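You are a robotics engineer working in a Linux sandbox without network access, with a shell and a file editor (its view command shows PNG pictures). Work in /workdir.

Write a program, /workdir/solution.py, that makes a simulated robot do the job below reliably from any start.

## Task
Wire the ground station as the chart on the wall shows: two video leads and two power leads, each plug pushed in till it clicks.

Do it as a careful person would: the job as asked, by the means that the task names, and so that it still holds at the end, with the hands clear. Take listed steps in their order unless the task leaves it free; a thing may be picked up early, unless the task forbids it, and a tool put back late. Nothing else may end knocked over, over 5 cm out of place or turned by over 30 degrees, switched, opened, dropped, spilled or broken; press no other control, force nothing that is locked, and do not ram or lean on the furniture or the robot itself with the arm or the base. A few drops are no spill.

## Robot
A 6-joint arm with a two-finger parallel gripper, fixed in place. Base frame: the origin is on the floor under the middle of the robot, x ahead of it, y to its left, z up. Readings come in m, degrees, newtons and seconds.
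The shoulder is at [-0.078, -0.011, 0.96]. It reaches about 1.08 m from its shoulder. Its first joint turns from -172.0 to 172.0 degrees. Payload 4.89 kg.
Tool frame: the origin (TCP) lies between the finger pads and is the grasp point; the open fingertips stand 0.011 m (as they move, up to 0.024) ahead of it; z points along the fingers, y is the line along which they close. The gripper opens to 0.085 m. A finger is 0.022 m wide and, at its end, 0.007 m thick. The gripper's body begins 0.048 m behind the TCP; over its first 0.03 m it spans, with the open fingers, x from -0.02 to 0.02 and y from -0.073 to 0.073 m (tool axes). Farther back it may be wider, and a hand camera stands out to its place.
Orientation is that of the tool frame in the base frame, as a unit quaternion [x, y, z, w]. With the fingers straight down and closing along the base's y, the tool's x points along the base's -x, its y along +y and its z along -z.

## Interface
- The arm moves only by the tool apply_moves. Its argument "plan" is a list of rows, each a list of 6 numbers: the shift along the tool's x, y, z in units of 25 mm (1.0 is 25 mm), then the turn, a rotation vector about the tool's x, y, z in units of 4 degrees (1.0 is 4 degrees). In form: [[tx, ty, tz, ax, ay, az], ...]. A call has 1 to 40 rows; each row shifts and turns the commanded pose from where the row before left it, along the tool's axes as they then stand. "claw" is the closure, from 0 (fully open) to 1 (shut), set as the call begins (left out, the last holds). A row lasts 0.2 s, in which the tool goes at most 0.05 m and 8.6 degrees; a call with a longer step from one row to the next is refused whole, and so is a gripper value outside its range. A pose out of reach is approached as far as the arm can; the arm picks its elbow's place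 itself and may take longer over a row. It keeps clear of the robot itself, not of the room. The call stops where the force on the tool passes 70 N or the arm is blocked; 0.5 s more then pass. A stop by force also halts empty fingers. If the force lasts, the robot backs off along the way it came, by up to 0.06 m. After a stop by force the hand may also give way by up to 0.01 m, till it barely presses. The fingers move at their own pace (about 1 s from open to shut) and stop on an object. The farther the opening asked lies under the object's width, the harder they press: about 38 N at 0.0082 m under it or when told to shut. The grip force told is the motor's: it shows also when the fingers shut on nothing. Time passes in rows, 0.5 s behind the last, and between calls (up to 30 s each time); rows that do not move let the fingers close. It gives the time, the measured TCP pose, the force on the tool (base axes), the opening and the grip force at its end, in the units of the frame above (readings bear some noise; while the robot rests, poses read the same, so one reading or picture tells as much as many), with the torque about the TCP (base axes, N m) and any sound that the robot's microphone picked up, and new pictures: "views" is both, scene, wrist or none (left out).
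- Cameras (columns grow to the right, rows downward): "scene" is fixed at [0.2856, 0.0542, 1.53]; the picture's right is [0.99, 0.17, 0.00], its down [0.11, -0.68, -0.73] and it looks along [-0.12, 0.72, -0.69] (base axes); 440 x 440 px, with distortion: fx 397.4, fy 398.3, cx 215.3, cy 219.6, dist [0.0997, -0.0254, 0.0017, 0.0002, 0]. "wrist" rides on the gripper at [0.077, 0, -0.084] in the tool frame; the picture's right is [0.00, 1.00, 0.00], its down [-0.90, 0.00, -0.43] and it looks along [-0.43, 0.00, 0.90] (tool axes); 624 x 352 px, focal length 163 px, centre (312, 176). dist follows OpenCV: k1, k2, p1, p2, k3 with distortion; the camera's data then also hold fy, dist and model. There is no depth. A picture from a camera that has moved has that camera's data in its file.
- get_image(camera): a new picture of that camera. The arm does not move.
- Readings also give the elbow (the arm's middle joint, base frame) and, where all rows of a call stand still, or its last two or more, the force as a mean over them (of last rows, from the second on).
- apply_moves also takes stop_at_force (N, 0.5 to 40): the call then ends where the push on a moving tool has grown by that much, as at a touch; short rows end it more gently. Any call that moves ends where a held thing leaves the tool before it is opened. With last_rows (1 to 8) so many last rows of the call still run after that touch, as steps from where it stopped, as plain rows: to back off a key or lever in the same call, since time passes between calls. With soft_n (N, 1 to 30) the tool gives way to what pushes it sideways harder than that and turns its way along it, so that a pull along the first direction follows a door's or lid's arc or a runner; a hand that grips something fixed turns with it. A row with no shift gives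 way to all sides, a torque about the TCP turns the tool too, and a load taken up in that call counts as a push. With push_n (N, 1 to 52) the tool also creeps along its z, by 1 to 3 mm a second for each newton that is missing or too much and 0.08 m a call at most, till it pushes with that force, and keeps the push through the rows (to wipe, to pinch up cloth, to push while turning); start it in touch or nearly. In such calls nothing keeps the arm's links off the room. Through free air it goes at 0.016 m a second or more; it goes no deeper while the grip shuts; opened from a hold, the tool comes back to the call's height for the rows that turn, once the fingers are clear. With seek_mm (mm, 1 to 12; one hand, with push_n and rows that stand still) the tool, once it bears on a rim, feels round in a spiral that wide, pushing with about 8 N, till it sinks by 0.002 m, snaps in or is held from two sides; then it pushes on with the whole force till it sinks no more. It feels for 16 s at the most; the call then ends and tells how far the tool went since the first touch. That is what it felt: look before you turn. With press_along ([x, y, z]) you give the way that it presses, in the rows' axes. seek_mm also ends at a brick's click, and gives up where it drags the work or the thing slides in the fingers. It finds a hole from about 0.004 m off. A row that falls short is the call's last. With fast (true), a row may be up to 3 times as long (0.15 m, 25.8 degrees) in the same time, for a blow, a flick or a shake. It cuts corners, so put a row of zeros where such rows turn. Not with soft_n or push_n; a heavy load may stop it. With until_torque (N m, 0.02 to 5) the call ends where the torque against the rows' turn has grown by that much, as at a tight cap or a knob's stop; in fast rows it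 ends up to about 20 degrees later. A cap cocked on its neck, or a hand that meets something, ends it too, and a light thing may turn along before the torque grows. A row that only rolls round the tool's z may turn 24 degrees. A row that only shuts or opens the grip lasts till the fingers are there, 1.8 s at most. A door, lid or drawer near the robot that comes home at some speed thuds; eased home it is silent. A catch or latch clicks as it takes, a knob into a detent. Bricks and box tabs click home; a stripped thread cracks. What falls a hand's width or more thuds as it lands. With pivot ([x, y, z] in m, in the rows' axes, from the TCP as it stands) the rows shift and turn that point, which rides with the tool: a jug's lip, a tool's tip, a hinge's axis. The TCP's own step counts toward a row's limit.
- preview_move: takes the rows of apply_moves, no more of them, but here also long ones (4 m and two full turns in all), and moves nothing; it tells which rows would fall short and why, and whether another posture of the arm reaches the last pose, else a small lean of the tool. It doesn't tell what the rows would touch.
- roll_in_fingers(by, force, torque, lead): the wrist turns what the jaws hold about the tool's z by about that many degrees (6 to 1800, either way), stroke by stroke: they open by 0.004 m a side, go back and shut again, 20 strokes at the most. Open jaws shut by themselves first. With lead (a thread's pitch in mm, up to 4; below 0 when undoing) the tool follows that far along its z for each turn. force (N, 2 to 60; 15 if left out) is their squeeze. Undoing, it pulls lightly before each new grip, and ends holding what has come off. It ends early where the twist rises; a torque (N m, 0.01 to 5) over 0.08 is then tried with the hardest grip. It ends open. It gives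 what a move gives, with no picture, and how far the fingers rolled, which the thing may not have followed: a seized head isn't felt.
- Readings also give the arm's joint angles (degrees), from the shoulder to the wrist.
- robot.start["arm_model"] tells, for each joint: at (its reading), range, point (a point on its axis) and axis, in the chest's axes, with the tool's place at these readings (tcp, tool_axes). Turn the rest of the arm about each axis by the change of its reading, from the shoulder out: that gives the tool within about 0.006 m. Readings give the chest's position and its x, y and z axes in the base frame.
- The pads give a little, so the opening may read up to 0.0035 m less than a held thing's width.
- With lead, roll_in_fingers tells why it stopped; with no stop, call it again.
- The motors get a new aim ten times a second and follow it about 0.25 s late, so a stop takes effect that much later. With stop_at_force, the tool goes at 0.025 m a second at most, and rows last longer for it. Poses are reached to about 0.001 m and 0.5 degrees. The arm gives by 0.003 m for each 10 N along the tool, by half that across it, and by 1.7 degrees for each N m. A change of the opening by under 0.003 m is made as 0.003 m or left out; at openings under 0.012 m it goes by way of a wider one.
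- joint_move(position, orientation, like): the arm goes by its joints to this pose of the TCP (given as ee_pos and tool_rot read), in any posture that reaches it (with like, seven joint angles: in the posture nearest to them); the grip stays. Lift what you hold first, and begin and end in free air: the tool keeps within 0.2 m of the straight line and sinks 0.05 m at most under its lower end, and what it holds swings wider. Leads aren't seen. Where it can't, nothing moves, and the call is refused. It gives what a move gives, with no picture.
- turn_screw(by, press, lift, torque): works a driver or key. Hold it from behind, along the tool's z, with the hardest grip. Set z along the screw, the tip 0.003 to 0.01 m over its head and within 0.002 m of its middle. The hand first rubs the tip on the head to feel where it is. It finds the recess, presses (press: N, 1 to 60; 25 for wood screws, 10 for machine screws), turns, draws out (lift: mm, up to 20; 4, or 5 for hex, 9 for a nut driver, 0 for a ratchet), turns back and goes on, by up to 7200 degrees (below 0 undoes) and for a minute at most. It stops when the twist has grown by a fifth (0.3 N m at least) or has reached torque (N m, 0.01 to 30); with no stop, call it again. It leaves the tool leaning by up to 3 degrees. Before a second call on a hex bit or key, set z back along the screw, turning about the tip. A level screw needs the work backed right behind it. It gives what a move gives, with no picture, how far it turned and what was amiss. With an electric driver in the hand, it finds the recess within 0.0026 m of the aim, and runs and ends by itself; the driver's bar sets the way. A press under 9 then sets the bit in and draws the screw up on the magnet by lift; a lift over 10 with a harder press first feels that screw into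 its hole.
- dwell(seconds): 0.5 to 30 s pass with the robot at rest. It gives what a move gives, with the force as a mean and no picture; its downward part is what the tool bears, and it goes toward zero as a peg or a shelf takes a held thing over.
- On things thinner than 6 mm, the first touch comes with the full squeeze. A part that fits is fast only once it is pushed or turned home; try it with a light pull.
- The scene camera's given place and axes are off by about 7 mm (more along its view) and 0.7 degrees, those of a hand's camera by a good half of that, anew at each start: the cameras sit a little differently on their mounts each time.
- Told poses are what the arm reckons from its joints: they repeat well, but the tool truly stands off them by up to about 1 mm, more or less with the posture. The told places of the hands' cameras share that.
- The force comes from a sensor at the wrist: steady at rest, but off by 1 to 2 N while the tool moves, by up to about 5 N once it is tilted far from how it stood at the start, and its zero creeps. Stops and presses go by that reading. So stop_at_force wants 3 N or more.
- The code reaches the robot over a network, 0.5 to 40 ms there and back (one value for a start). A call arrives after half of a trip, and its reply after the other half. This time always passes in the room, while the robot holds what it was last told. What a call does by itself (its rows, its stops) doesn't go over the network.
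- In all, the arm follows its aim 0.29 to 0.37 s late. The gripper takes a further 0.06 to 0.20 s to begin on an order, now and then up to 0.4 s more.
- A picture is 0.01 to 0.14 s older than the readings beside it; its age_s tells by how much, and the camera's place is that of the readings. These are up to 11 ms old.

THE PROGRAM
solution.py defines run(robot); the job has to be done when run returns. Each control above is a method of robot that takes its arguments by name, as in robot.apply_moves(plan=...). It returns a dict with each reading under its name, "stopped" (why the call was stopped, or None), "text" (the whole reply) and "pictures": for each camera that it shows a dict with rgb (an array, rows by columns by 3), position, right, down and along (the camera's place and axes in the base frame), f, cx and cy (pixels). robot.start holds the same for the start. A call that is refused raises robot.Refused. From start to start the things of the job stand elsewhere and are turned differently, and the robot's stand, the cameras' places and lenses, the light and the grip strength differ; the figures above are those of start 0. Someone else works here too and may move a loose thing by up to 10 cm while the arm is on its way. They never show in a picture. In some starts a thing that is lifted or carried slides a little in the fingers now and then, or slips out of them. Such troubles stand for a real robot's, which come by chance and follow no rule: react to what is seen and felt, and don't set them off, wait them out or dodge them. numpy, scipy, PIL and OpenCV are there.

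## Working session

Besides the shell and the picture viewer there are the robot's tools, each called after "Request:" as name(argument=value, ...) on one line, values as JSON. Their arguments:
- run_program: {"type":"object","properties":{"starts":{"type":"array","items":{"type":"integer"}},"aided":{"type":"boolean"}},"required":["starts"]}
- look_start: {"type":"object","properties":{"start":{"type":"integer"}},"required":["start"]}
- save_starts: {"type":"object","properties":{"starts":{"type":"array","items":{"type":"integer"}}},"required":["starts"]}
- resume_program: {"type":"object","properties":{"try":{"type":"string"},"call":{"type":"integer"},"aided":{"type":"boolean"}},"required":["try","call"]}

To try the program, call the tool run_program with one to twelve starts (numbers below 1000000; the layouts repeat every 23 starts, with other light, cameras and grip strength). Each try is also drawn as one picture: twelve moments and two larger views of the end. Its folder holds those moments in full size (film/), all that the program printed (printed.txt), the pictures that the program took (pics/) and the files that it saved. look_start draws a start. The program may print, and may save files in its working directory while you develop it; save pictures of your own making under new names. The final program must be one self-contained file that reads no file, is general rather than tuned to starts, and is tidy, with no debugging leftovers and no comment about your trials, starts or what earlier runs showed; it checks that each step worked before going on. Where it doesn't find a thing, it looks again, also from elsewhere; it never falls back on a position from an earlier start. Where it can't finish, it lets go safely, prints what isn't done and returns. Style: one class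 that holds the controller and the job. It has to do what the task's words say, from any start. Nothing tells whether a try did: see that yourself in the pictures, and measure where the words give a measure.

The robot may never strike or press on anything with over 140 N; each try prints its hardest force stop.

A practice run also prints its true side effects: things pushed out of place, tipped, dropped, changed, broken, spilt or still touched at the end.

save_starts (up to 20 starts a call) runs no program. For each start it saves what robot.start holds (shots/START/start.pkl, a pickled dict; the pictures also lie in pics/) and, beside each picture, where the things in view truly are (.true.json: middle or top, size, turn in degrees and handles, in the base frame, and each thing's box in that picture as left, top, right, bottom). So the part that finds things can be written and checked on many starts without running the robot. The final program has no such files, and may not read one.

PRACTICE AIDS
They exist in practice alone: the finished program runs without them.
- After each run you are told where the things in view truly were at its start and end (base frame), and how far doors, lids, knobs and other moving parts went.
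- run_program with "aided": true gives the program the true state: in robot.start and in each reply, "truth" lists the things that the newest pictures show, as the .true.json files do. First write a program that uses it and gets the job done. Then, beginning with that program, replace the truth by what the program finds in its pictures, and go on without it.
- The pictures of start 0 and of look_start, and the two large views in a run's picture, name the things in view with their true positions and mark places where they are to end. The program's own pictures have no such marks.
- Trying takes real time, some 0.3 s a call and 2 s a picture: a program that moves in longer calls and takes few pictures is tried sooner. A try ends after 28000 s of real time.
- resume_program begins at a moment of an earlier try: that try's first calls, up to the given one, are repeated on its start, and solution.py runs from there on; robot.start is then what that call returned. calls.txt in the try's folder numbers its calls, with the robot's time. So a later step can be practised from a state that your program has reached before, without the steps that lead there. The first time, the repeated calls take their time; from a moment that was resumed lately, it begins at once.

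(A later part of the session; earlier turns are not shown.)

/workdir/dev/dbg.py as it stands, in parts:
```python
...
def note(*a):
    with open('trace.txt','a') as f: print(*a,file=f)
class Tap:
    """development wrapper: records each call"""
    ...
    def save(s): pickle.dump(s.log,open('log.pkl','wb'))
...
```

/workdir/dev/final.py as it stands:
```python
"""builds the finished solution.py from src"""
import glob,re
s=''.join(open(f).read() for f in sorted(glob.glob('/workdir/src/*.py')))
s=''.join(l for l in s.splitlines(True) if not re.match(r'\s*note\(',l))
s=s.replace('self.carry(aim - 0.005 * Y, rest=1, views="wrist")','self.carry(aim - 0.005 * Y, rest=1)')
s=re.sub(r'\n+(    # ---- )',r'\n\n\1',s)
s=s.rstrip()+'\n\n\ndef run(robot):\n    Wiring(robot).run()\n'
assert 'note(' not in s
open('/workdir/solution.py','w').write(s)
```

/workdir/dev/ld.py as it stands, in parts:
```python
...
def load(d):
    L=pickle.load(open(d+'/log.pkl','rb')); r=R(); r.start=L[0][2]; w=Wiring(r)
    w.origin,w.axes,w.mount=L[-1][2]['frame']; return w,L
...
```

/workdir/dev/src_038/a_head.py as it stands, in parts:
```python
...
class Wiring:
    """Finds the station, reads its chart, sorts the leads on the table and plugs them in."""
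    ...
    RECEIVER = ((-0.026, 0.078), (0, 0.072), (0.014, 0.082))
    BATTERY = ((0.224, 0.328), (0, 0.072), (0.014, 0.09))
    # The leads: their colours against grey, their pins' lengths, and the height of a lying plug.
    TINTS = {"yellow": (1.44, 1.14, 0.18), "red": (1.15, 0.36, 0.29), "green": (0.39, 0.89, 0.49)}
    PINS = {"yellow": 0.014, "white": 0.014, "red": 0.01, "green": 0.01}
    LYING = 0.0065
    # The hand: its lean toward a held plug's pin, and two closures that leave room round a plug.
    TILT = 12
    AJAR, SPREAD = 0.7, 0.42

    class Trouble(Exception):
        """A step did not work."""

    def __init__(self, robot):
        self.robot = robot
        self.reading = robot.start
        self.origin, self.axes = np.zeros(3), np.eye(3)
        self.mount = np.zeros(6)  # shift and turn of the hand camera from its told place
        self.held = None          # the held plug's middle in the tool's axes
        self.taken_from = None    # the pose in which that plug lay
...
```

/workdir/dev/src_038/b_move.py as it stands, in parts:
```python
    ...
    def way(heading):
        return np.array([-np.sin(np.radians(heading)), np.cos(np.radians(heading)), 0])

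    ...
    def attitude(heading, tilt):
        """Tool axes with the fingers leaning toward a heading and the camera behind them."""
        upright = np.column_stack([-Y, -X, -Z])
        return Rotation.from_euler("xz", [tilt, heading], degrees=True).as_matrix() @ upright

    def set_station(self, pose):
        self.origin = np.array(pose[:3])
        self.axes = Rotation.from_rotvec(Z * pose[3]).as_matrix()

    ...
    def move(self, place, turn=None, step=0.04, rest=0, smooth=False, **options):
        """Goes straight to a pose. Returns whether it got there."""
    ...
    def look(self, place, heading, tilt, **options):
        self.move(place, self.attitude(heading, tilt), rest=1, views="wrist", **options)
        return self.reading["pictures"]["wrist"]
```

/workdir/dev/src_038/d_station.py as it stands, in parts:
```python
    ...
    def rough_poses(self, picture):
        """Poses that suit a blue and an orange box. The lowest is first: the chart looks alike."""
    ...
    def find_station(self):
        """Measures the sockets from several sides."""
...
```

```bash
cd /workdir && cat dev/ld.py; cat dev/sum.sh; python3 - <<'E'
import glob, pickle, numpy as np, re
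rows=[]
for f in sorted(glob.glob('runs/0[12][0-9]_start*/log.pkl')+glob.glob('runs/03[0-9]_start*/log.pkl')):
    try: L=pickle.load(open(f,'rb'))
    except Exception as e: print(f,e); continue
    J=[(i,d['joint_angles'] if 'joint_angles' in d else d.get('joint angles'),d['ee_pos'],d['text']) for i,(n,k,d) in enumerate(L) if 'ee_pos' in d]
    if len(J)<100: continue
    q=np.array([j[1] for j in J]); k=q[:,1].argmin()
    short=[(j[0],re.search(r'out of reach[^\n]*',j[3]).group(0)[45:130]) for j in J if 'out of reach' in j[3]]
    s=int(f.split('start')[1].split('/')[0])
    rows.append((q[k,1],s%23,f.split('/')[1],J[k][0],q[k].round(),np.round(J[k][2],2),np.sort(q[:,1])[1:3],short[:2]))
for r in sorted(rows,key=lambda r:r[0])[:45]: print(*r)
print(len(rows)); print([ (r[2],r[-1]) for r in rows if r[-1]])
E
```

```text
import sys,pickle,glob,time,importlib; sys.path.insert(0,'/workdir')
import numpy as np, cv2
from solution import *
class R: pass
def load(d):
    L=pickle.load(open(d+'/log.pkl','rb')); r=R(); r.start=L[0][2]; w=Wiring(r)
    w.origin,w.axes,w.mount=L[-1][2]['frame']; return w,L
def data():
    D=sorted(glob.glob('runs/008_*')+glob.glob('runs/009_*')+glob.glob('runs/010_*'),key=lambda d:int(d.split('start')[1]))
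    for d in D: yield (int(d.split('start')[1]),*load(d))
def pics(L,tag): return [o['pictures']['wrist'] for n,k,o in L if o.get('tag')==tag and 'wrist' in o.get('pictures',{})]
def truth(w,o):
    out=[]
    for x in o.get('truth',[]):
        if 'plug' in x['name']:
            c=(np.array(x['centre'])-w.origin)@w.axes; hd=(x['yaw']-np.degrees(np.arctan2(w.axes[1,0],w.axes[0,0]))+180)%360-180
            if 'video' in x['name']: c=c-0.002*w.way(hd)
            out.append((x['name'].split()[0],c,hd))
    return out
def tile(ims,cols,out='v/a.png'):
    ims=[np.ascontiguousarray(np.clip(i,0,255).astype(np.uint8)) for i in ims]
    ims+= [ims[0]*0]*(-len(ims)%cols)
    cv2.imwrite(out,np.vstack([np.hstack(ims[i:i+cols]) for i in range(0,len(ims),cols)])[...,::-1])
def label(i,t):
    i=np.ascontiguousarray(np.clip(i,0,255).astype(np.uint8)); cv2.putText(i,str(t),(3,14),0,0.5,(255,0,255),1); return i
for r in "$@"; do echo "== ${r##*/}: $(grep -E "TROUBLE|SHORT|CABLE|FAULT|PRESS|ROCK| pop" $r/trace.txt | sed -E 's/TROUBLE the plug slipped out of the fingers/slip/; s/FAULT drop at/DROP/; s/plugged /n/; s/CABLE.*/CABLE/; s/^ *#([0-9]+).* pop.*/POP@\1/; s/TROUBLE //; s/ +/ /g; s/\.( |\])/\1/g' | tr '\n' ';')"; done
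-19.5 8 015_start8 19 [ 13. -20.   0. 120. 156.  63. -17.] [0.47 0.35 1.25] [-16.3 -12.1] []
-19.3 8 017_start100 20 [ 14. -19.   0. 120. 156.  63. -17.] [0.47 0.35 1.25] [-17.7 -16. ] [(2, "n: row 2 (row 2: the arm would meet the robot's body; short by 0.015 m and 3.0 degree")]
-19.3 8 027_start8 20 [ 13. -19.   0. 120. 156.  63. -17.] [0.47 0.35 1.25] [-16.1 -12.4] []
-19.3 9 030_start9 197 [ 15. -19.   0. 120. 157.  65. -16.] [0.46 0.36 1.25] [-16.2 -16. ] [(2, "n: row 6 (row 6: the arm would meet the robot's body; short by 0.025 m and 5.0 degree")]
-19.2 8 014_start8 20 [ 13. -19.   0. 120. 157.  63. -17.] [0.47 0.35 1.25] [-18.4 -18.4] [(64, "n: row 2 (row 2: the arm would meet the robot's body; short by 0.012 m and 2.0 degree"), (65, "n: row 4 (row 4: the arm would meet the robot's body; short by 0.003 m and 0.0 degree")]
-19.2 14 028_start14 20 [ 13. -19.   0. 120. 156.  62. -18.] [0.47 0.35 1.25] [-15.9 -10.3] []
-19.1 8 029_start123 20 [ 13. -19.   0. 120. 157.  62. -17.] [0.47 0.35 1.25] [-16.8 -15.4] [(2, "n: row 7 (row 7: the arm would meet the robot's body; short by 0.02 m and 2.0 degrees")]
-19.1 14 030_start14 20 [ 13. -19.   0. 120. 156.  62. -18.] [0.47 0.35 1.25] [-15.9 -12. ] [(52, 'n: row 10 (row 10: joint 6 at its end (1 is at the shoulder); short by 0.002 m and 8.')]
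-19.0 14 014_start14 20 [ 13. -19.   0. 120. 157.  63. -17.] [0.47 0.35 1.25] [-18.3 -15.4] []
-18.9 14 017_start106 20 [ 13. -19.   0. 120. 157.  63. -17.] [0.47 0.35 1.25] [-15.6 -10.1] []
-18.1 1 014_start1 65 [ 39. -18.   0. 111. 153.  85.  -3.] [0.36 0.45 1.31] [-10.9  -9.2] []
-18.1 19 015_start19 20 [  6. -18.   0. 119. 154.  57. -22.] [0.51 0.31 1.25] [-12.7 -11.9] []
-17.9 19 026_start19 21 [  6. -18.   0. 119. 155.  57. -22.] [0.51 0.31 1.25] [-12.2 -11.9] []
-17.8 19 017_start111 20 [  6. -18.   0. 119. 154.  56. -23.] [0.51 0.31 1.25] [-12.8 -11.7] []
-17.0 9 017_start101 2 [ 48. -17.   0. 130. 134.  94.  16.] [0.25 0.39 1.03] [-16.2 -11.4] [(2, "n: row 9 (row 9: the arm would meet the robot's body; short by 0.04 m and 5.0 degrees")]
-15.9 3 014_start3 65 [ 48. -16.   0. 110. 154.  92.   2.] [0.33 0.48 1.31] [-11.1  -9.6] []
-15.9 9 015_start9 2 [ 58. -16.   0. 128. 134.  97.  23.] [0.2  0.42 1.04] [-15.8 -11.5] [(2, "n: row 6 (row 6: the arm would meet the robot's body; short by 0.025 m and 5.0 degree")]
-14.4 1 029_start116 0 [ 50. -14.   0. 110.  95.  90.  50.] [0.2  0.38 1.09] [-11.   -9.3] []
-13.3 15 014_start15 65 [ 54. -13.   0. 108. 154.  98.   5.] [0.3  0.5  1.31] [-10.8 -10.2] []
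-12.7 11 017_start103 0 [ 35. -13.   0. 109.  96.  90.  35.] [0.31 0.34 1.09] [3.3 4.3] []
-12.3 2 016_start2 46 [  9. -12.   0. 108. 150.  60. -20.] [0.54 0.34 1.3 ] [-11.7 -11.1] []
-11.9 22 013_start22 65 [ 30. -12.   0. 106. 153.  77.  -8.] [0.45 0.44 1.31] [-3.1 -2.8] []
-11.5 1 027_start1 20 [ 17. -12.   0. 114. 159.  66. -15.] [0.5  0.38 1.25] [-9.8 -8.4] []
-11.4 1 030_start1 20 [ 17. -11.   0. 115. 160.  66. -14.] [0.5  0.38 1.25] [-9.8 -9.7] [(302, 'n: row 12 (row 12: joint 6 at its end (1 is at the shoulder); short by 0.002 m and 8.')]
-11.3 4 026_start4 20 [ 25. -11.   0. 115. 162.  73. -10.] [0.47 0.42 1.25] [-9.9 -7.8] []
-11.3 3 030_start3 247 [ 37. -11.   0.  86. 109.  85.  -7.] [0.38 0.43 1.34] [-10.8 -10.3] []
-11.2 0 014_start0 20 [ 25. -11.   0. 114. 162.  73. -10.] [0.47 0.42 1.25] [-9.6 -5.2] []
-11.1 20 014_start20 65 [ 35. -11.   0. 106. 155.  82.  -5.] [0.42 0.47 1.31] [-11. -10.] []
-11.1 0 026_start0 72 [ 25. -11.   0. 114. 161.  73. -11.] [0.47 0.42 1.25] [-10.7 -10.1] []
-11.0 4 029_start119 20 [ 25. -11.   0. 114. 162.  73. -10.] [0.47 0.42 1.25] [-10.2  -6.9] []
-11.0 20 030_start20 0 [ 58. -11.   0. 117. 106.  90.  58.] [0.15 0.41 1.03] [-10.   -8.7] []
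-10.9 3 015_start3 19 [ 25. -11.   0. 114. 162.  73. -10.] [0.47 0.42 1.25] [-10.2  -8.6] []
-10.9 0 029_start115 20 [ 25. -11.   0. 115. 162.  73. -10.] [0.47 0.42 1.25] [-9.9 -4.6] []
-10.9 2 029_start117 20 [ 25. -11.   0. 114. 162.  73. -10.] [0.47 0.42 1.25] [-10.  -9.] []
-10.9 3 029_start118 20 [ 25. -11.   0. 115. 162.  73. -10.] [0.47 0.42 1.25] [-9.7 -8.8] []
-10.7 17 014_start17 0 [  8. -11.   0. 117. 107.  90.   8.] [0.44 0.18 1.02] [2.1 2.7] []
-10.7 15 017_start107 20 [ 25. -11.   0. 114. 162.  73. -10.] [0.47 0.42 1.25] [-9.7 -7.2] []
-10.7 17 030_start17 0 [  8. -11.   0. 117. 107.  90.   8.] [0.44 0.18 1.02] [1.5 2.2] []
-10.4 20 029_start112 20 [ 11. -10.   0. 114. 158.  61. -19.] [0.54 0.35 1.25] [-8.7 -6.4] []
-9.8 7 016_start7 0 [ 70. -10.   0. 108.  98.  90.  70.] [0.08 0.44 1.08] [-7.3 -7. ] []
-9.3 22 028_start22 94 [ 31.  -9.   0.  96. 133.  80.  -9.] [0.45 0.44 1.31] [-4.7 -2.5] []
-9.3 22 029_start114 88 [ 31.  -9.   0.  96. 132.  80.  -9.] [0.45 0.44 1.31] [-5.1 -2.7] []
-9.2 22 026_start22 65 [ 32.  -9.   0.  95. 133.  80.  -9.] [0.45 0.44 1.31] [-4.8 -2.6] []
-8.9 21 016_start21 148 [ 13.  -9.   0. 116. 153.  66. -22.] [0.53 0.35 1.18] [-8.5 -7.4] []
-7.9 16 016_start16 105 [  5.  -8.   0. 100. 140.  58. -25.] [0.59 0.31 1.31] [-6.2 -2.6] []
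75
[('011_start14', [(113, 'n: row 1 (row 1: joint 6 at its end (1 is at the shoulder); short by 0.01 m and 7.0 d'), (114, 'n: row 1 (row 1: joint 6 at its end (1 is at the shoulder); short by 0.007 m and 7.0 ')]), ('012_start14', [(20, 'n: row 24 (row 24: joint 3 at its end (1 is at the shoulder); short by 0.018 m and 0.'), (21, 'n: row 2 (row 2: joint 3 at its end (1 is at the shoulder); short by 0.008 m and 0.0 ')]), ('012_start22', [(20, 'n: row 22 (row 22: joint 3 at its end (1 is at the shoulder); short by 0.011 m and 0.'), (21, 'n: row 2 (row 2: joint 3 at its end (1 is at the shoulder); short by 0.009 m and 0.0 ')]), ('012_start4', [(20, 'n: row 16 (row 16: joint 3 at its end (1 is at the shoulder); short by 0.02 m and 1.0'), (21, 'n: row 2 (row 2: joint 3 at its end (1 is at the shoulder); short by 0.009 m and 0.0 ')]), ('012_start5', [(20, 'n: row 17 (row 17: joint 3 at its end (1 is at the shoulder); short by 0.011 m and 0.'), (21, 'n: row 2 (row 2: joint 3 at its end (1 is at the shoulder); short by 0.009 m and 0.0 ')]), ('014_start8', [(64, "n: row 2 (row 2: the arm would meet the robot's body; short by 0.012 m and 2.0 degree"), (65, "n: row 4 (row 4: the arm would meet the robot's body; short by 0.003 m and 0.0 degree")]), ('015_start9', [(2, "n: row 6 (row 6: the arm would meet the robot's body; short by 0.025 m and 5.0 degree")]), ('017_start100', [(2, "n: row 2 (row 2: the arm would meet the robot's body; short by 0.015 m and 3.0 degree")]), ('017_start101', [(2, "n: row 9 (row 9: the arm would meet the robot's body; short by 0.04 m and 5.0 degrees")]), ('029_start123', [(2, "n: row 7 (row 7: the arm would meet the robot's body; short by 0.02 m and 2.0 degrees")]), ('030_start1', [(302, 'n: row 12 (row 12: joint 6 at its end (1 is at the shoulder); short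 by 0.002 m and 8.')]), ('030_start14', [(52, 'n: row 10 (row 10: joint 6 at its end (1 is at the shoulder); short by 0.002 m and 8.')]), ('030_start9', [(2, "n: row 6 (row 6: the arm would meet the robot's body; short by 0.025 m and 5.0 degree")])]
```

```bash
cd /workdir && cat src/b_move.py | sed -n 28,70p; grep -n "def approach_station" -A36 src/d_station.py; python3 - <<'E'
import glob, pickle, numpy as np
seen={}
for f in sorted(glob.glob('runs/0[12][0-9]_start*/log.pkl')+glob.glob('runs/03[0-9]_start*/log.pkl')):
    s=int(f.split('start')[1].split('/')[0])
    L=pickle.load(open(f,'rb'))
    if len(L)<100 or 'frame' not in L[-1][2]: continue
    o,A,m=L[-1][2]['frame']
    c=o+0.22*A[:,0]
    p0=np.array(L[0][2]['ee_pos'])
    # rough estimate used for the first look
    r=[d for n,k,d in L[1:4] if n=='apply_moves']
    ro,rA,_=r[0]['frame']; rc=ro+0.22*rA[:,0]
    seen.setdefault(s%23,[]).append((round(float(o@A[:,1]),3),round(float(np.hypot(c[0]-.06,c[1])),3),p0[:2].round(2).tolist(),((rc-c)@A*1000).round().tolist()))
for k in sorted(seen): print(k,seen[k][0][:2],[x[2:] for x in seen[k]][:4])
E
```

```text
    def move(self, place, turn=None, step=0.04, rest=0, smooth=False, **options):
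        """Goes straight to a pose. Returns whether it got there."""
        start = self.turn
        shift = np.asarray(place) - self.place
        spin = np.zeros(3) if turn is None else Rotation.from_matrix(start.T @ turn).as_rotvec()
        count = max(1, np.linalg.norm(shift) / step, np.degrees(np.linalg.norm(spin)) / (4 if smooth else 8))
        shares = np.linspace(0, 1, min(int(np.ceil(count)), 40 - rest) + 1)
        if smooth:
            shares -= np.sin(2 * np.pi * shares) / (2 * np.pi)
        plan = []
        for done, share in zip(shares, np.diff(shares)):
            axes = start @ Rotation.from_rotvec(spin * done).as_matrix()
            plan.append((np.r_[shift @ axes / 0.025, np.degrees(spin) / 4] * share).tolist())
        self.reading = self.robot.apply_moves(plan=plan + [[0] * 6] * rest, **options)
        note('      SHORT',((place-self.place)*1000).round()) if np.linalg.norm(place-self.place)>0.012 and not self.reading["stopped"] else 0
        self.tugged |= self.heard("pop")
        return not self.reading["stopped"] and np.linalg.norm(place - self.place) < 0.015

    def look(self, place, heading, tilt, **options):
        self.move(place, self.attitude(heading, tilt), rest=1, views="wrist", **options)
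        return self.reading["pictures"]["wrist"]

125:    def approach_station(self):
126-        """Brings the hand camera before the station. Returns a picture that shows its rings."""
127-        for swing in (0.4, -0.8, 0.4, 0):
128-            picture = self.robot.get_image(camera="scene")["pictures"]["scene"]
129-            for place in ([0.22, -0.27, 0.28], [0.22, -0.14, 0.21], [0.22, -0.12, 0.17]):
130-                poses = self.rough_poses(picture)
131-                if not poses:
132-                    break
133-                self.set_station(poses[0])
134-                picture = self.look(place, 0, 30, claw=1)
135-                if self.match_rings(picture):
136-                    return picture
137-            self.set_station(np.zeros(4))
138-            aside = Rotation.from_rotvec(Z * swing).as_matrix()
139-            self.move(aside @ self.place * [0.9, 0.9, 1] + 0.03 * Z, aside @ self.turn)
140-        raise self.Trouble("the station was not found")
141-
142-    def find_station(self):
143-        """Measures the sockets from several sides."""
144-        pictures = [self.approach_station()]
145-        views = [([0.22, -0.11, 0.14], 0, 35), ([0.05, -0.07, 0.1], -35, 30), ([0.11, -0.04, 0.08], 0, 20),
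146-                 ([0.22, -0.08, 0.09], 0, 55), ([0.39, -0.07, 0.1], 35, 30), ([0.33, -0.04, 0.08], 0, 20),
147-                 ([0.25, -0.04, 0.14], 0, 0), ([0.17, -0.09, 0.11], 20, 40), ([0.3, -0.09, 0.11], -20, 35)]
148-        for view in views:
149-            pictures.append(self.look(*view))
150-            self.adjust(pictures, 0.016 if len(pictures) < 4 else 0.007)
151-            if len(pictures) >= 7 and self.adjust(pictures, 0.003) >= 24:
152-                return
153-        raise self.Trouble("the sockets could not be measured")
154-
0 (0.719, 0.768) [([-0.12, 0.55], [-6.0, 6.0, 4.0]), ([-0.12, 0.55], [-6.0, 6.0, 4.0]), ([0.1, 0.62], [-95.0, -53.0, 79.0])]
1 (0.719, 0.745) [([0.45, 0.33], [-9.0, -2.0, 3.0]), ([0.45, 0.33], [-8.0, -2.0, 3.0]), ([0.2, 0.38], [7.0, -4.0, 20.0]), ([0.45, 0.33], [-8.0, -2.0, 3.0])]
2 (0.719, 0.768) [([0.11, 0.46], [-7.0, 15.0, -35.0]), ([-0.19, 0.41], [1.0, 14.0, 4.0])]
3 (0.719, 0.769) [([0.38, 0.4], [3.0, 29.0, -15.0]), ([0.38, 0.4], [3.0, 28.0, -15.0]), ([-0.26, 0.5], [-17.0, 27.0, -19.0]), ([0.38, 0.4], [3.0, 29.0, -15.0])]
4 (0.719, 0.768) [([-0.09, 0.51], [-15.0, 25.0, -4.0]), ([-0.09, 0.51], [-15.0, 25.0, -5.0]), ([-0.09, 0.51], [-15.0, 25.0, -5.0]), ([-0.25, 0.5], [-16.0, 0.0, 20.0])]
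5 (0.818, 0.837) [([0.25, 0.54], [-91.0, -28.0, 59.0]), ([0.25, 0.54], [-91.0, -28.0, 59.0]), ([0.11, 0.48], [-11.0, -10.0, 20.0])]
6 (0.769, 0.791) [([0.51, 0.4], [-3.0, -0.0, 10.0]), ([0.51, 0.4], [-3.0, 0.0, 10.0]), ([0.46, 0.43], [0.0, 3.0, -1.0])]
7 (0.769, 0.791) [([0.08, 0.44], [1.0, 3.0, -3.0]), ([-0.13, 0.47], [10.0, -18.0, 7.0])]
8 (0.669, 0.7) [([-0.01, 0.47], [-11.0, -10.0, 18.0]), ([-0.01, 0.47], [-12.0, -12.0, 21.0]), ([0.31, 0.32], [-13.0, 8.0, 19.0]), ([-0.01, 0.47], [-10.0, -10.0, 18.0])]
9 (0.669, 0.662) [([0.38, 0.46], [-12.0, -11.0, 9.0]), ([0.52, 0.25], [-31.0, 23.0, -23.0]), ([0.38, 0.46], [-12.0, -11.0, 9.0])]
10 (0.769, 0.835) [([0.17, 0.46], [-3.0, 9.0, -5.0]), ([0.4, 0.47], [-6.0, -9.0, 8.0]), ([0.17, 0.46], [-3.0, 9.0, -5.0]), ([0.17, 0.46], [-3.0, 9.0, -5.0])]
11 (0.819, 0.82) [([0.15, 0.53], [-13.0, 2.0, 8.0]), ([0.31, 0.34], [1.0, 4.0, -14.0])]
12 (0.869, 0.854) [([0.16, 0.56], [-27.0, 20.0, -35.0]), ([0.2, 0.5], [-0.0, 12.0, -31.0]), ([0.16, 0.56], [-27.0, 20.0, -34.0])]
13 (0.819, 0.82) [([0.26, 0.47], [-16.0, -8.0, -3.0]), ([0.16, 0.47], [-11.0, 8.0, -21.0]), ([0.26, 0.47], [-16.0, -8.0, -3.0])]
14 (0.669, 0.7) [([-0.18, 0.45], [-11.0, 9.0, -19.0]), ([-0.18, 0.45], [-11.0, 9.0, -19.0]), ([-0.18, 0.45], [-11.0, 9.0, -19.0]), ([-0.11, 0.55], [-12.0, 36.0, -5.0])]
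15 (0.719, 0.768) [([0.22, 0.48], [-14.0, -14.0, 1.0]), ([-0.02, 0.47], [-8.0, 26.0, -31.0])]
16 (0.77, 0.773) [([0.53, 0.19], [4.0, -7.0, 1.0]), ([0.5, 0.19], [-18.0, -3.0, 12.0])]
17 (0.819, 0.82) [([0.44, 0.18], [3.0, -2.0, 5.0]), ([-0.08, 0.55], [-5.0, 17.0, -32.0]), ([0.44, 0.18], [3.0, -2.0, 4.0])]
18 (0.769, 0.836) [([0.45, 0.38], [-6.0, -10.0, -8.0]), ([0.37, 0.42], [4.0, -11.0, 27.0])]
19 (0.669, 0.68) [([-0.08, 0.6], [-129.0, 139.0, -144.0]), ([0.12, 0.44], [-17.0, 27.0, -19.0]), ([-0.08, 0.6], [-129.0, 139.0, -144.0])]
20 (0.719, 0.726) [([0.15, 0.41], [-21.0, 21.0, -6.0]), ([-0.16, 0.54], [-19.0, -3.0, -28.0]), ([0.15, 0.41], [-21.0, 21.0, -5.0])]
21 (0.768, 0.773) [([0.49, 0.38], [-20.0, -22.0, 7.0]), ([-0.09, 0.44], [-6.0, -10.0, 18.0]), ([0.49, 0.38], [-20.0, -22.0, 7.0])]
22 (0.77, 0.774) [([0.32, 0.43], [-15.0, -1.0, 15.0]), ([0.32, 0.43], [-15.0, -1.0, 15.0]), ([0.32, 0.43], [-15.0, -1.0, 15.0]), ([0.32, 0.43], [-15.0, -1.0, 15.0])]
```

```bash
cd /workdir && python3 - <<'E'
import re
p='src/b_move.py'; s=open(p).read()
old='''    def look(self, place, heading, tilt, **options):
        self.move(place, self.attitude(heading, tilt), rest=1, views="wrist", **options)
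        return self.reading["pictures"]["wrist"]
'''
new='''    def look(self, place, heading, tilt, **options):
        """Takes a picture from a pose. Where a leaning hand cannot get by, it goes there upright."""
        turn = self.attitude(heading, tilt)
        if not self.move(place, turn, rest=1, views="wrist", **options) and not self.reading["stopped"]:
            note('      DETOUR')
            self.move(self.place, self.attitude(heading, 0))
            self.move(place, self.attitude(heading, 0), stop_at_force=8)
            self.move(self.place, turn, rest=1, views="wrist")
        return self.reading["pictures"]["wrist"]
'''
assert old in s; open(p,'w').write(s.replace(old,new))
p='src/d_station.py'; s=open(p).read()
old='''            for place in ([0.22, -0.27, 0.28], [0.22, -0.14, 0.21], [0.22, -0.12, 0.17]):
                poses = self.rough_poses(picture)
                if not poses:
                    break
                self.set_station(poses[0])
                picture = self.look(place, 0, 30, claw=1)
'''
new='''            for distance, height in ((0.27, 0.28), (0.14, 0.21), (0.12, 0.17)):
                poses = self.rough_poses(picture)
                if not poses:
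                    break
                self.set_station(poses[0])
                room = self.origin @ self.axes[:, 1] - self.NEAREST
                picture = self.look([0.22, -np.clip(room, 0.12, distance), height], 0, 30, claw=1)
'''
assert old in s; s=s.replace(old,new)
old='''        for view in views:
            pictures.append(self.look(*view))
            self.adjust'''
new='''        for place, heading, tilt in views:
            picture = self.look(place, heading, tilt)
            if np.linalg.norm(self.place - place) > 0.015:
                continue
            pictures.append(picture)
            self.adjust'''
assert old in s; s=s.replace(old,new); open(p,'w').write(s)
p='src/a_head.py'; s=open(p).read()
old='''    AJAR, SPREAD = 0.7, 0.42
'''
new='''    AJAR, SPREAD = 0.7, 0.42
    # How near to the robot a leaning hand can come before the arm is in its own way.
    NEAREST = 0.5
'''
assert old in s; open(p,'w').write(s.replace(old,new))
E
cat > dev/s2.py <<'E'
def run(robot):
    """station finding only, with the old close first viewpoint so that the way round is exercised"""
    t=Tap(robot); w=Wiring(t); t.w=w; w.NEAREST=0.2
    try:
        w.find_station(); print('old viewpoint',w.origin.round(4),np.degrees(np.arctan2(w.axes[1,0],w.axes[0,0])).round(2),w.mount.round(4))
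    finally: t.save()
E
sh dev/build.sh dev/s2.py
```

```text
(no output)
```

Request:
run_program(starts=[61005,9,100,101,123])

```text
start 61005: the program ran to its end; ended at 25 s after 11 calls; force stops 0; side effects: none; picture: runs/040_start61005/film.png
truly, at the start (base frame, m): yellow video lead middle [0.366, 0.309, 0.743]; yellow video plug middle [0.423, 0.414, 0.746], turned -39.0 degrees; yellow video plug middle [0.458, 0.385, 0.746], turned -39.0 degrees; white video lead middle [0.147, 0.504, 0.744]; white video plug middle [0.228, 0.601, 0.746], turned -46.0 degrees; white video plug middle [0.24, 0.558, 0.746], turned -44.0 degrees; red power lead middle [0.218, 0.466, 0.743]; red power plug middle [0.316, 0.528, 0.746], turned -65.0 degrees; red power plug middle [0.334, 0.486, 0.746], turned -70.0 degrees; green power lead middle [0.104, 0.582, 0.743]; green power plug middle [0.123, 0.696, 0.746], turned -21.0 degrees; green power plug middle [0.166, 0.68, 0.746], turned -21.0 degrees; address label middle [0.578, -0.016, 0.815], turned -45.0 degrees; label feeder middle [0.605, 0.011, 0.777], turned -45.0 degrees; wheel box middle [0.494, -0.093, 0.755], turned -40.0 degrees
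truly, at the end (base frame, m): yellow video lead middle [0.366, 0.309, 0.743]; yellow video plug middle [0.423, 0.414, 0.746], turned -39.0 degrees; yellow video plug middle [0.458, 0.385, 0.746], turned -39.0 degrees; white video lead middle [0.147, 0.504, 0.744]; white video plug middle [0.228, 0.601, 0.746], turned -46.0 degrees; white video plug middle [0.24, 0.558, 0.746], turned -44.0 degrees; red power lead middle [0.218, 0.466, 0.743]; red power plug middle [0.316, 0.528, 0.746], turned -65.0 degrees; red power plug middle [0.334, 0.486, 0.746], turned -70.0 degrees; green power lead middle [0.104, 0.582, 0.743]; green power plug middle [0.123, 0.696, 0.746], turned -21.0 degrees; green power plug middle [0.166, 0.68, 0.746], turned -21.0 degrees
old viewpoint [0.197  0.7474 0.7395] -45.08 [ 0.0002  0.0008  0.0002 -0.001  -0.0028 -0.0006]

start 9: the program ran to its end; ended at 21 s after 11 calls; force stops 0; side effects: none; picture: runs/040_start9/film.png
truly, at the start (base frame, m): yellow video lead middle [0.366, 0.309, 0.743]; yellow video plug middle [0.423, 0.414, 0.746], turned -39.0 degrees; yellow video plug middle [0.458, 0.385, 0.746], turned -39.0 degrees; white video lead middle [0.147, 0.504, 0.744]; white video plug middle [0.228, 0.601, 0.746], turned -46.0 degrees; white video plug middle [0.241, 0.558, 0.746], turned -44.0 degrees; red power lead middle [0.218, 0.466, 0.743]; red power plug middle [0.316, 0.528, 0.746], turned -65.0 degrees; red power plug middle [0.334, 0.486, 0.746], turned -70.0 degrees; green power lead middle [0.104, 0.582, 0.743]; green power plug middle [0.123, 0.696, 0.746], turned -21.0 degrees; green power plug middle [0.166, 0.68, 0.746], turned -21.0 degrees
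truly, at the end (base frame, m): yellow video lead middle [0.366, 0.309, 0.743]; yellow video plug middle [0.423, 0.414, 0.746], turned -39.0 degrees; yellow video plug middle [0.458, 0.385, 0.746], turned -39.0 degrees; white video lead middle [0.147, 0.504, 0.744]; white video plug middle [0.228, 0.601, 0.746], turned -46.0 degrees; white video plug middle [0.241, 0.558, 0.746], turned -44.0 degrees; red power lead middle [0.218, 0.466, 0.743]; red power plug middle [0.316, 0.528, 0.746], turned -65.0 degrees; red power plug middle [0.334, 0.486, 0.746], turned -70.0 degrees; green power lead middle [0.104, 0.582, 0.743]; green power plug middle [0.123, 0.696, 0.746], turned -21.0 degrees; green power plug middle [0.166, 0.68, 0.746], turned -21.0 degrees
old viewpoint [0.197  0.7493 0.7396] -45.04 [-0.0018  0.0017 -0.0063 -0.0005  0.0032 -0.0076]

start 100: the program ran to its end; ended at 28 s after 11 calls; force stops 0; side effects: none; picture: runs/040_start100/film.png
truly, at the start (base frame, m): yellow video lead middle [0.23, 0.346, 0.744]; yellow video plug middle [0.312, 0.432, 0.746], turned -53.0 degrees; yellow video plug middle [0.339, 0.394, 0.746], turned -57.0 degrees; white video lead middle [0.056, 0.623, 0.743]; white video plug middle [0.15, 0.695, 0.746], turned -64.0 degrees; white video plug middle [0.17, 0.654, 0.746], turned -64.0 degrees; red power lead middle [0.199, 0.413, 0.743]; red power plug middle [0.197, 0.53, 0.746], turned -11.0 degrees; red power plug middle [0.242, 0.521, 0.746], turned -11.0 degrees; green power lead middle [-0.018, 0.662, 0.743]; green power plug middle [0.041, 0.762, 0.746], turned -42.0 degrees; green power plug middle [0.076, 0.731, 0.746], turned -42.0 degrees
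truly, at the end (base frame, m): yellow video lead middle [0.23, 0.346, 0.744]; yellow video plug middle [0.312, 0.432, 0.746], turned -53.0 degrees; yellow video plug middle [0.339, 0.394, 0.746], turned -57.0 degrees; white video lead middle [0.056, 0.623, 0.743]; white video plug middle [0.15, 0.695, 0.746], turned -64.0 degrees; white video plug middle [0.17, 0.654, 0.746], turned -64.0 degrees; red power lead middle [0.199, 0.413, 0.743]; red power plug middle [0.197, 0.53, 0.746], turned -11.0 degrees; red power plug middle [0.242, 0.521, 0.746], turned -11.0 degrees; green power lead middle [-0.018, 0.662, 0.743]; green power plug middle [0.041, 0.762, 0.746], turned -42.0 degrees; green power plug middle [0.076, 0.731, 0.746], turned -42.0 degrees
old viewpoint [0.1254 0.8212 0.7402] -45.08 [ 0.002   0.0033  0.0005 -0.0021  0.0062  0.0056]

start 101: the program ran to its end; ended at 17 s after 8 calls; force stops 0; side effects: none; picture: runs/040_start101/film.png
truly, at the start (base frame, m): yellow video lead middle [0.366, 0.309, 0.743]; yellow video plug middle [0.423, 0.414, 0.746], turned -39.0 degrees; yellow video plug middle [0.458, 0.385, 0.746], turned -39.0 degrees; white video lead middle [0.147, 0.504, 0.744]; white video plug middle [0.228, 0.601, 0.746], turned -46.0 degrees; white video plug middle [0.24, 0.558, 0.746], turned -44.0 degrees; red power lead middle [0.218, 0.466, 0.743]; red power plug middle [0.316, 0.528, 0.746], turned -65.0 degrees; red power plug middle [0.334, 0.486, 0.746], turned -70.0 degrees; green power lead middle [0.104, 0.582, 0.743]; green power plug middle [0.123, 0.696, 0.746], turned -21.0 degrees; green power plug middle [0.166, 0.68, 0.746], turned -21.0 degrees; address label middle [0.578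, -0.016, 0.815], turned -45.0 degrees; label feeder middle [0.605, 0.011, 0.777], turned -45.0 degrees
truly, at the end (base frame, m): yellow video lead middle [0.366, 0.309, 0.743]; yellow video plug middle [0.423, 0.414, 0.746], turned -39.0 degrees; yellow video plug middle [0.458, 0.385, 0.746], turned -39.0 degrees; white video lead middle [0.147, 0.504, 0.744]; white video plug middle [0.228, 0.601, 0.746], turned -46.0 degrees; white video plug middle [0.24, 0.558, 0.746], turned -44.0 degrees; red power lead middle [0.218, 0.466, 0.743]; red power plug middle [0.316, 0.528, 0.746], turned -65.0 degrees; red power plug middle [0.334, 0.486, 0.746], turned -70.0 degrees; green power lead middle [0.104, 0.582, 0.743]; green power plug middle [0.123, 0.696, 0.746], turned -21.0 degrees; green power plug middle [0.166, 0.68, 0.746], turned -21.0 degrees
old viewpoint [0.1962 0.7488 0.7401] -44.94 [ 0.0027 -0.0015  0.0045 -0.0102 -0.0034 -0.0023]

start 123: the program ran to its end; ended at 28 s after 11 calls; force stops 0; side effects: none; picture: runs/040_start123/film.png
truly, at the start (base frame, m): yellow video lead middle [0.23, 0.346, 0.744]; yellow video plug middle [0.312, 0.432, 0.746], turned -53.0 degrees; yellow video plug middle [0.339, 0.394, 0.746], turned -57.0 degrees; white video lead middle [0.056, 0.623, 0.743]; white video plug middle [0.15, 0.695, 0.746], turned -64.0 degrees; white video plug middle [0.17, 0.654, 0.746], turned -64.0 degrees; red power lead middle [0.199, 0.413, 0.743]; red power plug middle [0.197, 0.53, 0.746], turned -11.0 degrees; red power plug middle [0.242, 0.521, 0.746], turned -11.0 degrees; green power lead middle [-0.018, 0.662, 0.743]; green power plug middle [0.041, 0.762, 0.746], turned -42.0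 degrees; green power plug middle [0.076, 0.731, 0.746], turned -42.0 degrees; address label middle [0.507, 0.054, 0.815], turned -45.0 degrees; label feeder middle [0.534, 0.081, 0.777], turned -45.0 degrees
truly, at the end (base frame, m): yellow video lead middle [0.23, 0.346, 0.744]; yellow video plug middle [0.312, 0.432, 0.746], turned -53.0 degrees; yellow video plug middle [0.339, 0.394, 0.746], turned -57.0 degrees; white video lead middle [0.056, 0.623, 0.743]; white video plug middle [0.15, 0.695, 0.746], turned -64.0 degrees; white video plug middle [0.17, 0.654, 0.746], turned -64.0 degrees; red power lead middle [0.199, 0.413, 0.743]; red power plug middle [0.197, 0.53, 0.746], turned -11.0 degrees; red power plug middle [0.242, 0.521, 0.746], turned -11.0 degrees; green power lead middle [-0.018, 0.662, 0.743]; green power plug middle [0.041, 0.762, 0.746], turned -42.0 degrees; green power plug middle [0.076, 0.731, 0.746], turned -42.0 degrees
old viewpoint [0.1258 0.8212 0.7397] -45.03 [ 0.003   0.0027 -0.0022  0.0112 -0.0039  0.0009]
```

```bash
cd /workdir && for s in 61005 9 100 123; do echo "== $s"; cut -c1-150 runs/040_start$s/trace.txt; done
```

```text
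== 61005
  #2 apply t=2 p=[ 377.  -245.5  303.5] hd=-20.8 tilt=16.1 F=[-0.3  0.1 -0.2] w=0.0 {'views': 'wrist', 'claw': 1} 10  
      SHORT [-157.  -24.  -23.]
      DETOUR
  #3 apply t=3 p=[ 377.7 -245.6  303.1] hd=0.1 tilt=0.1 F=[-0.6  0.3 -0.4] w=0.0 {} 4  
  #4 apply t=10 p=[ 219.9 -270.2  280.3] hd=0.1 tilt=0.0 F=[ 0.7  1.  -0.2] w=0.0 {'stop_at_force': 8} 5  
  #5 apply t=11 p=[ 219.9 -270.6  280.8] hd=-0.0 tilt=11.2 F=[-0.7  0.4  0.4] w=0.0 {'views': 'wrist'} 5  
  #6 apply t=14 p=[ 219.8 -111.   139. ] hd=-0.3 tilt=34.9 F=[-0.8  0.2  0.7] w=0.0 {'views': 'wrist'} 7  
  #7 apply t=16 p=[ 49.9 -70.6  99.9] hd=-34.8 tilt=30.0 F=[0.2 1.1 0.4] w=0.0 {'views': 'wrist'} 6  
  #8 apply t=18 p=[110.2 -39.   80.2] hd=-0.0 tilt=20.1 F=[-1.4 -0.1  0.8] w=0.0 {'views': 'wrist'} 6  
  #9 apply t=20 p=[220.2 -80.2  89.4] hd=0.1 tilt=54.7 F=[-1.2 -0.6 -0.3] w=0.0 {'views': 'wrist'} 6  
  #10 apply t=22 p=[390.  -70.6 100.7] hd=35.0 tilt=30.1 F=[-2.  -1.2 -0.1] w=0.0 {'views': 'wrist'} 7  
  #11 apply t=25 p=[329.4 -40.   80. ] hd=-0.1 tilt=20.1 F=[-0.3 -0.3  0.1] w=0.0 {'views': 'wrist'} 6  
== 9
  #2 apply t=2 p=[ 251.1 -218.5  291.3] hd=-10.7 tilt=22.8 F=[-0.5 -0.1  0. ] w=0.0 {'views': 'wrist', 'claw': 1} 8  
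      SHORT [-31. -51. -11.]
      DETOUR
  #3 apply t=4 p=[ 251.3 -219.   291.3] hd=-0.3 tilt=-0.0 F=[-0.3  0.3  0.1] w=0.0 {} 4  
  #4 apply t=7 p=[ 219.3 -269.4  280.4] hd=0.2 tilt=0.0 F=[ 0.  -0.1  0.3] w=0.0 {'stop_at_force': 8} 2  
  #5 apply t=8 p=[ 219.9 -269.8  280.5] hd=0.2 tilt=9.2 F=[-0.4  0.1  0. ] w=0.0 {'views': 'wrist'} 5  
  #6 apply t=10 p=[ 220.8 -109.8  140.4] hd=-0.2 tilt=35.2 F=[-1.1 -0.6 -0.1] w=0.0 {'views': 'wrist'} 7  
  #7 apply t=12 p=[ 49.5 -70.2 100. ] hd=-35.0 tilt=30.2 F=[-0.6 -0.5  0.8] w=0.0 {'views': 'wrist'} 6  
  #8 apply t=14 p=[109.1 -40.1  80.1] hd=0.1 tilt=20.0 F=[-0.9 -0.4 -0.4] w=0.0 {'views': 'wrist'} 6  
  #9 apply t=16 p=[220.1 -79.6  89.5] hd=-0.1 tilt=54.8 F=[-1.2 -0.2 -0.2] w=0.0 {'views': 'wrist'} 6  
  #10 apply t=19 p=[390.7 -69.5 100.3] hd=34.9 tilt=30.2 F=[-0.8 -0.2 -0.6] w=0.0 {'views': 'wrist'} 7  
  #11 apply t=21 p=[329.3 -41.   79.5] hd=0.2 tilt=19.9 F=[0. 0. 0.] w=0.0 {'views': 'wrist'} 6  
== 100
  #2 apply t=1 p=[ 425.8 -243.7  352.5] hd=-34.3 tilt=7.1 F=[-0.4 -0.6  0.2] w=0.0 {'views': 'wrist', 'claw': 1} 9  
      SHORT [-206.  -26.  -72.]
      DETOUR
  #3 apply t=3 p=[ 425.5 -243.2  352.5] hd=-0.2 tilt=-0.3 F=[-0.4 -0.4  0. ] w=0.0 {} 5  
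  #4 apply t=13 p=[ 219.2 -270.4  280.5] hd=-0.0 tilt=-0.1 F=[-0.1 -0.6 -0.2] w=0.0 {'stop_at_force': 8} 6  
  #5 apply t=14 p=[ 219.3 -269.9  280.3] hd=0.2 tilt=30.3 F=[-0.9 -0.5 -0.5] w=0.0 {'views': 'wrist'} 5  
  #6 apply t=17 p=[ 220.6 -110.3  139.5] hd=-0.1 tilt=34.9 F=[-1.4 -0.7 -0.6] w=0.0 {'views': 'wrist'} 7  
  #7 apply t=19 p=[ 49.8 -70.6 100.1] hd=-34.7 tilt=30.1 F=[-0.7 -1.4 -0.3] w=0.0 {'views': 'wrist'} 6  
  #8 apply t=21 p=[109.7 -39.9  80.6] hd=-0.3 tilt=20.1 F=[-1.2 -0.8 -0.4] w=0.0 {'views': 'wrist'} 6  
  #9 apply t=23 p=[220.1 -80.2  89.8] hd=-0.0 tilt=54.9 F=[-2.6 -0.5 -1.4] w=0.0 {'views': 'wrist'} 6  
  #10 apply t=26 p=[390.6 -69.6 100.3] hd=35.3 tilt=30.2 F=[-1.9  0.9 -0.7] w=0.0 {'views': 'wrist'} 7  
  #11 apply t=28 p=[330.2 -39.5  79.1] hd=-0.1 tilt=20.1 F=[-0.8 -1.1 -0.6] w=0.0 {'views': 'wrist'} 6  
== 123
  #2 apply t=2 p=[ 407.3 -211.8  329.5] hd=-19.6 tilt=16.7 F=[ 0.6  0.5 -0.9] w=0.0 {'views': 'wrist', 'claw': 1} 13  
      SHORT [-187.  -58.  -50.]
      DETOUR
  #3 apply t=4 p=[ 407.5 -212.2  329.9] hd=-0.1 tilt=-0.0 F=[-0.1 -0.2  0.1] w=0.0 {} 4  
  #4 apply t=12 p=[ 219.9 -270.6  279.1] hd=0.4 tilt=0.1 F=[ 0.1  0.1 -0.4] w=0.0 {'stop_at_force': 8} 6  
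  #5 apply t=14 p=[ 220.5 -270.1  279.8] hd=-0.3 tilt=30.2 F=[ 0.2  0.1 -1.9] w=0.0 {'views': 'wrist'} 5  
  #6 apply t=16 p=[ 219.7 -110.9  138.7] hd=-0.0 tilt=34.6 F=[ 0.5 -0.2 -1.6] w=0.0 {'views': 'wrist'} 7  
  #7 apply t=18 p=[ 49.3 -70.8 100.9] hd=-35.1 tilt=30.1 F=[-0.1 -0.1 -1.4] w=0.0 {'views': 'wrist'} 6  
  #8 apply t=20 p=[110.3 -39.2  79.9] hd=0.2 tilt=20.1 F=[-0.2 -0.2 -1. ] w=0.0 {'views': 'wrist'} 6  
  #9 apply t=23 p=[219.7 -79.9  89.8] hd=0.0 tilt=55.0 F=[-0.3  0.1 -3.3] w=0.0 {'views': 'wrist'} 6  
  #10 apply t=25 p=[390.1 -70.1 100.3] hd=34.9 tilt=30.1 F=[ 0.5  0.2 -1.1] w=0.0 {'views': 'wrist'} 7  
  #11 apply t=28 p=[330.4 -39.8  79.4] hd=-0.1 tilt=19.9 F=[ 0.3 -0.3 -1.3] w=0.0 {'views': 'wrist'} 6  
```

```bash
cd /workdir && python3 dev/final.py && python3 -m py_compile solution.py && diff dev/final_038.py solution.py; cp solution.py dev/final_041.py; cp -r src dev/src_041; awk 'length>110' solution.py | wc -l; python3 -c "print([(s,s%23) for s in range(73000,73024)])"
```

```text
32a33,34
>     # How near to the robot a leaning hand can come before the arm is in its own way.
>     NEAREST = 0.5
94c96,101
<         self.move(place, self.attitude(heading, tilt), rest=1, views="wrist", **options)
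---
>         """Takes a picture from a pose. Where a leaning hand cannot get by, it goes there upright."""
>         turn = self.attitude(heading, tilt)
>         if not self.move(place, turn, rest=1, views="wrist", **options) and not self.reading["stopped"]:
>             self.move(self.place, self.attitude(heading, 0))
>             self.move(place, self.attitude(heading, 0), stop_at_force=8)
>             self.move(self.place, turn, rest=1, views="wrist")
277c284
<             for place in ([0.22, -0.27, 0.28], [0.22, -0.14, 0.21], [0.22, -0.12, 0.17]):
---
>             for distance, height in ((0.27, 0.28), (0.14, 0.21), (0.12, 0.17)):
282c289,290
<                 picture = self.look(place, 0, 30, claw=1)
---
>                 room = self.origin @ self.axes[:, 1] - self.NEAREST
>                 picture = self.look([0.22, -np.clip(room, 0.12, distance), height], 0, 30, claw=1)
296,297c304,308
<         for view in views:
<             pictures.append(self.look(*view))
---
>         for place, heading, tilt in views:
>             picture = self.look(place, heading, tilt)
>             if np.linalg.norm(self.place - place) > 0.015:
>                 continue
>             pictures.append(picture)
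0
[(73000, 21), (73001, 22), (73002, 0), (73003, 1), (73004, 2), (73005, 3), (73006, 4), (73007, 5), (73008, 6), (73009, 7), (73010, 8), (73011, 9), (73012, 10), (73013, 11), (73014, 12), (73015, 13), (73016, 14), (73017, 15), (73018, 16), (73019, 17), (73020, 18), (73021, 19), (73022, 20), (73023, 21)]
```

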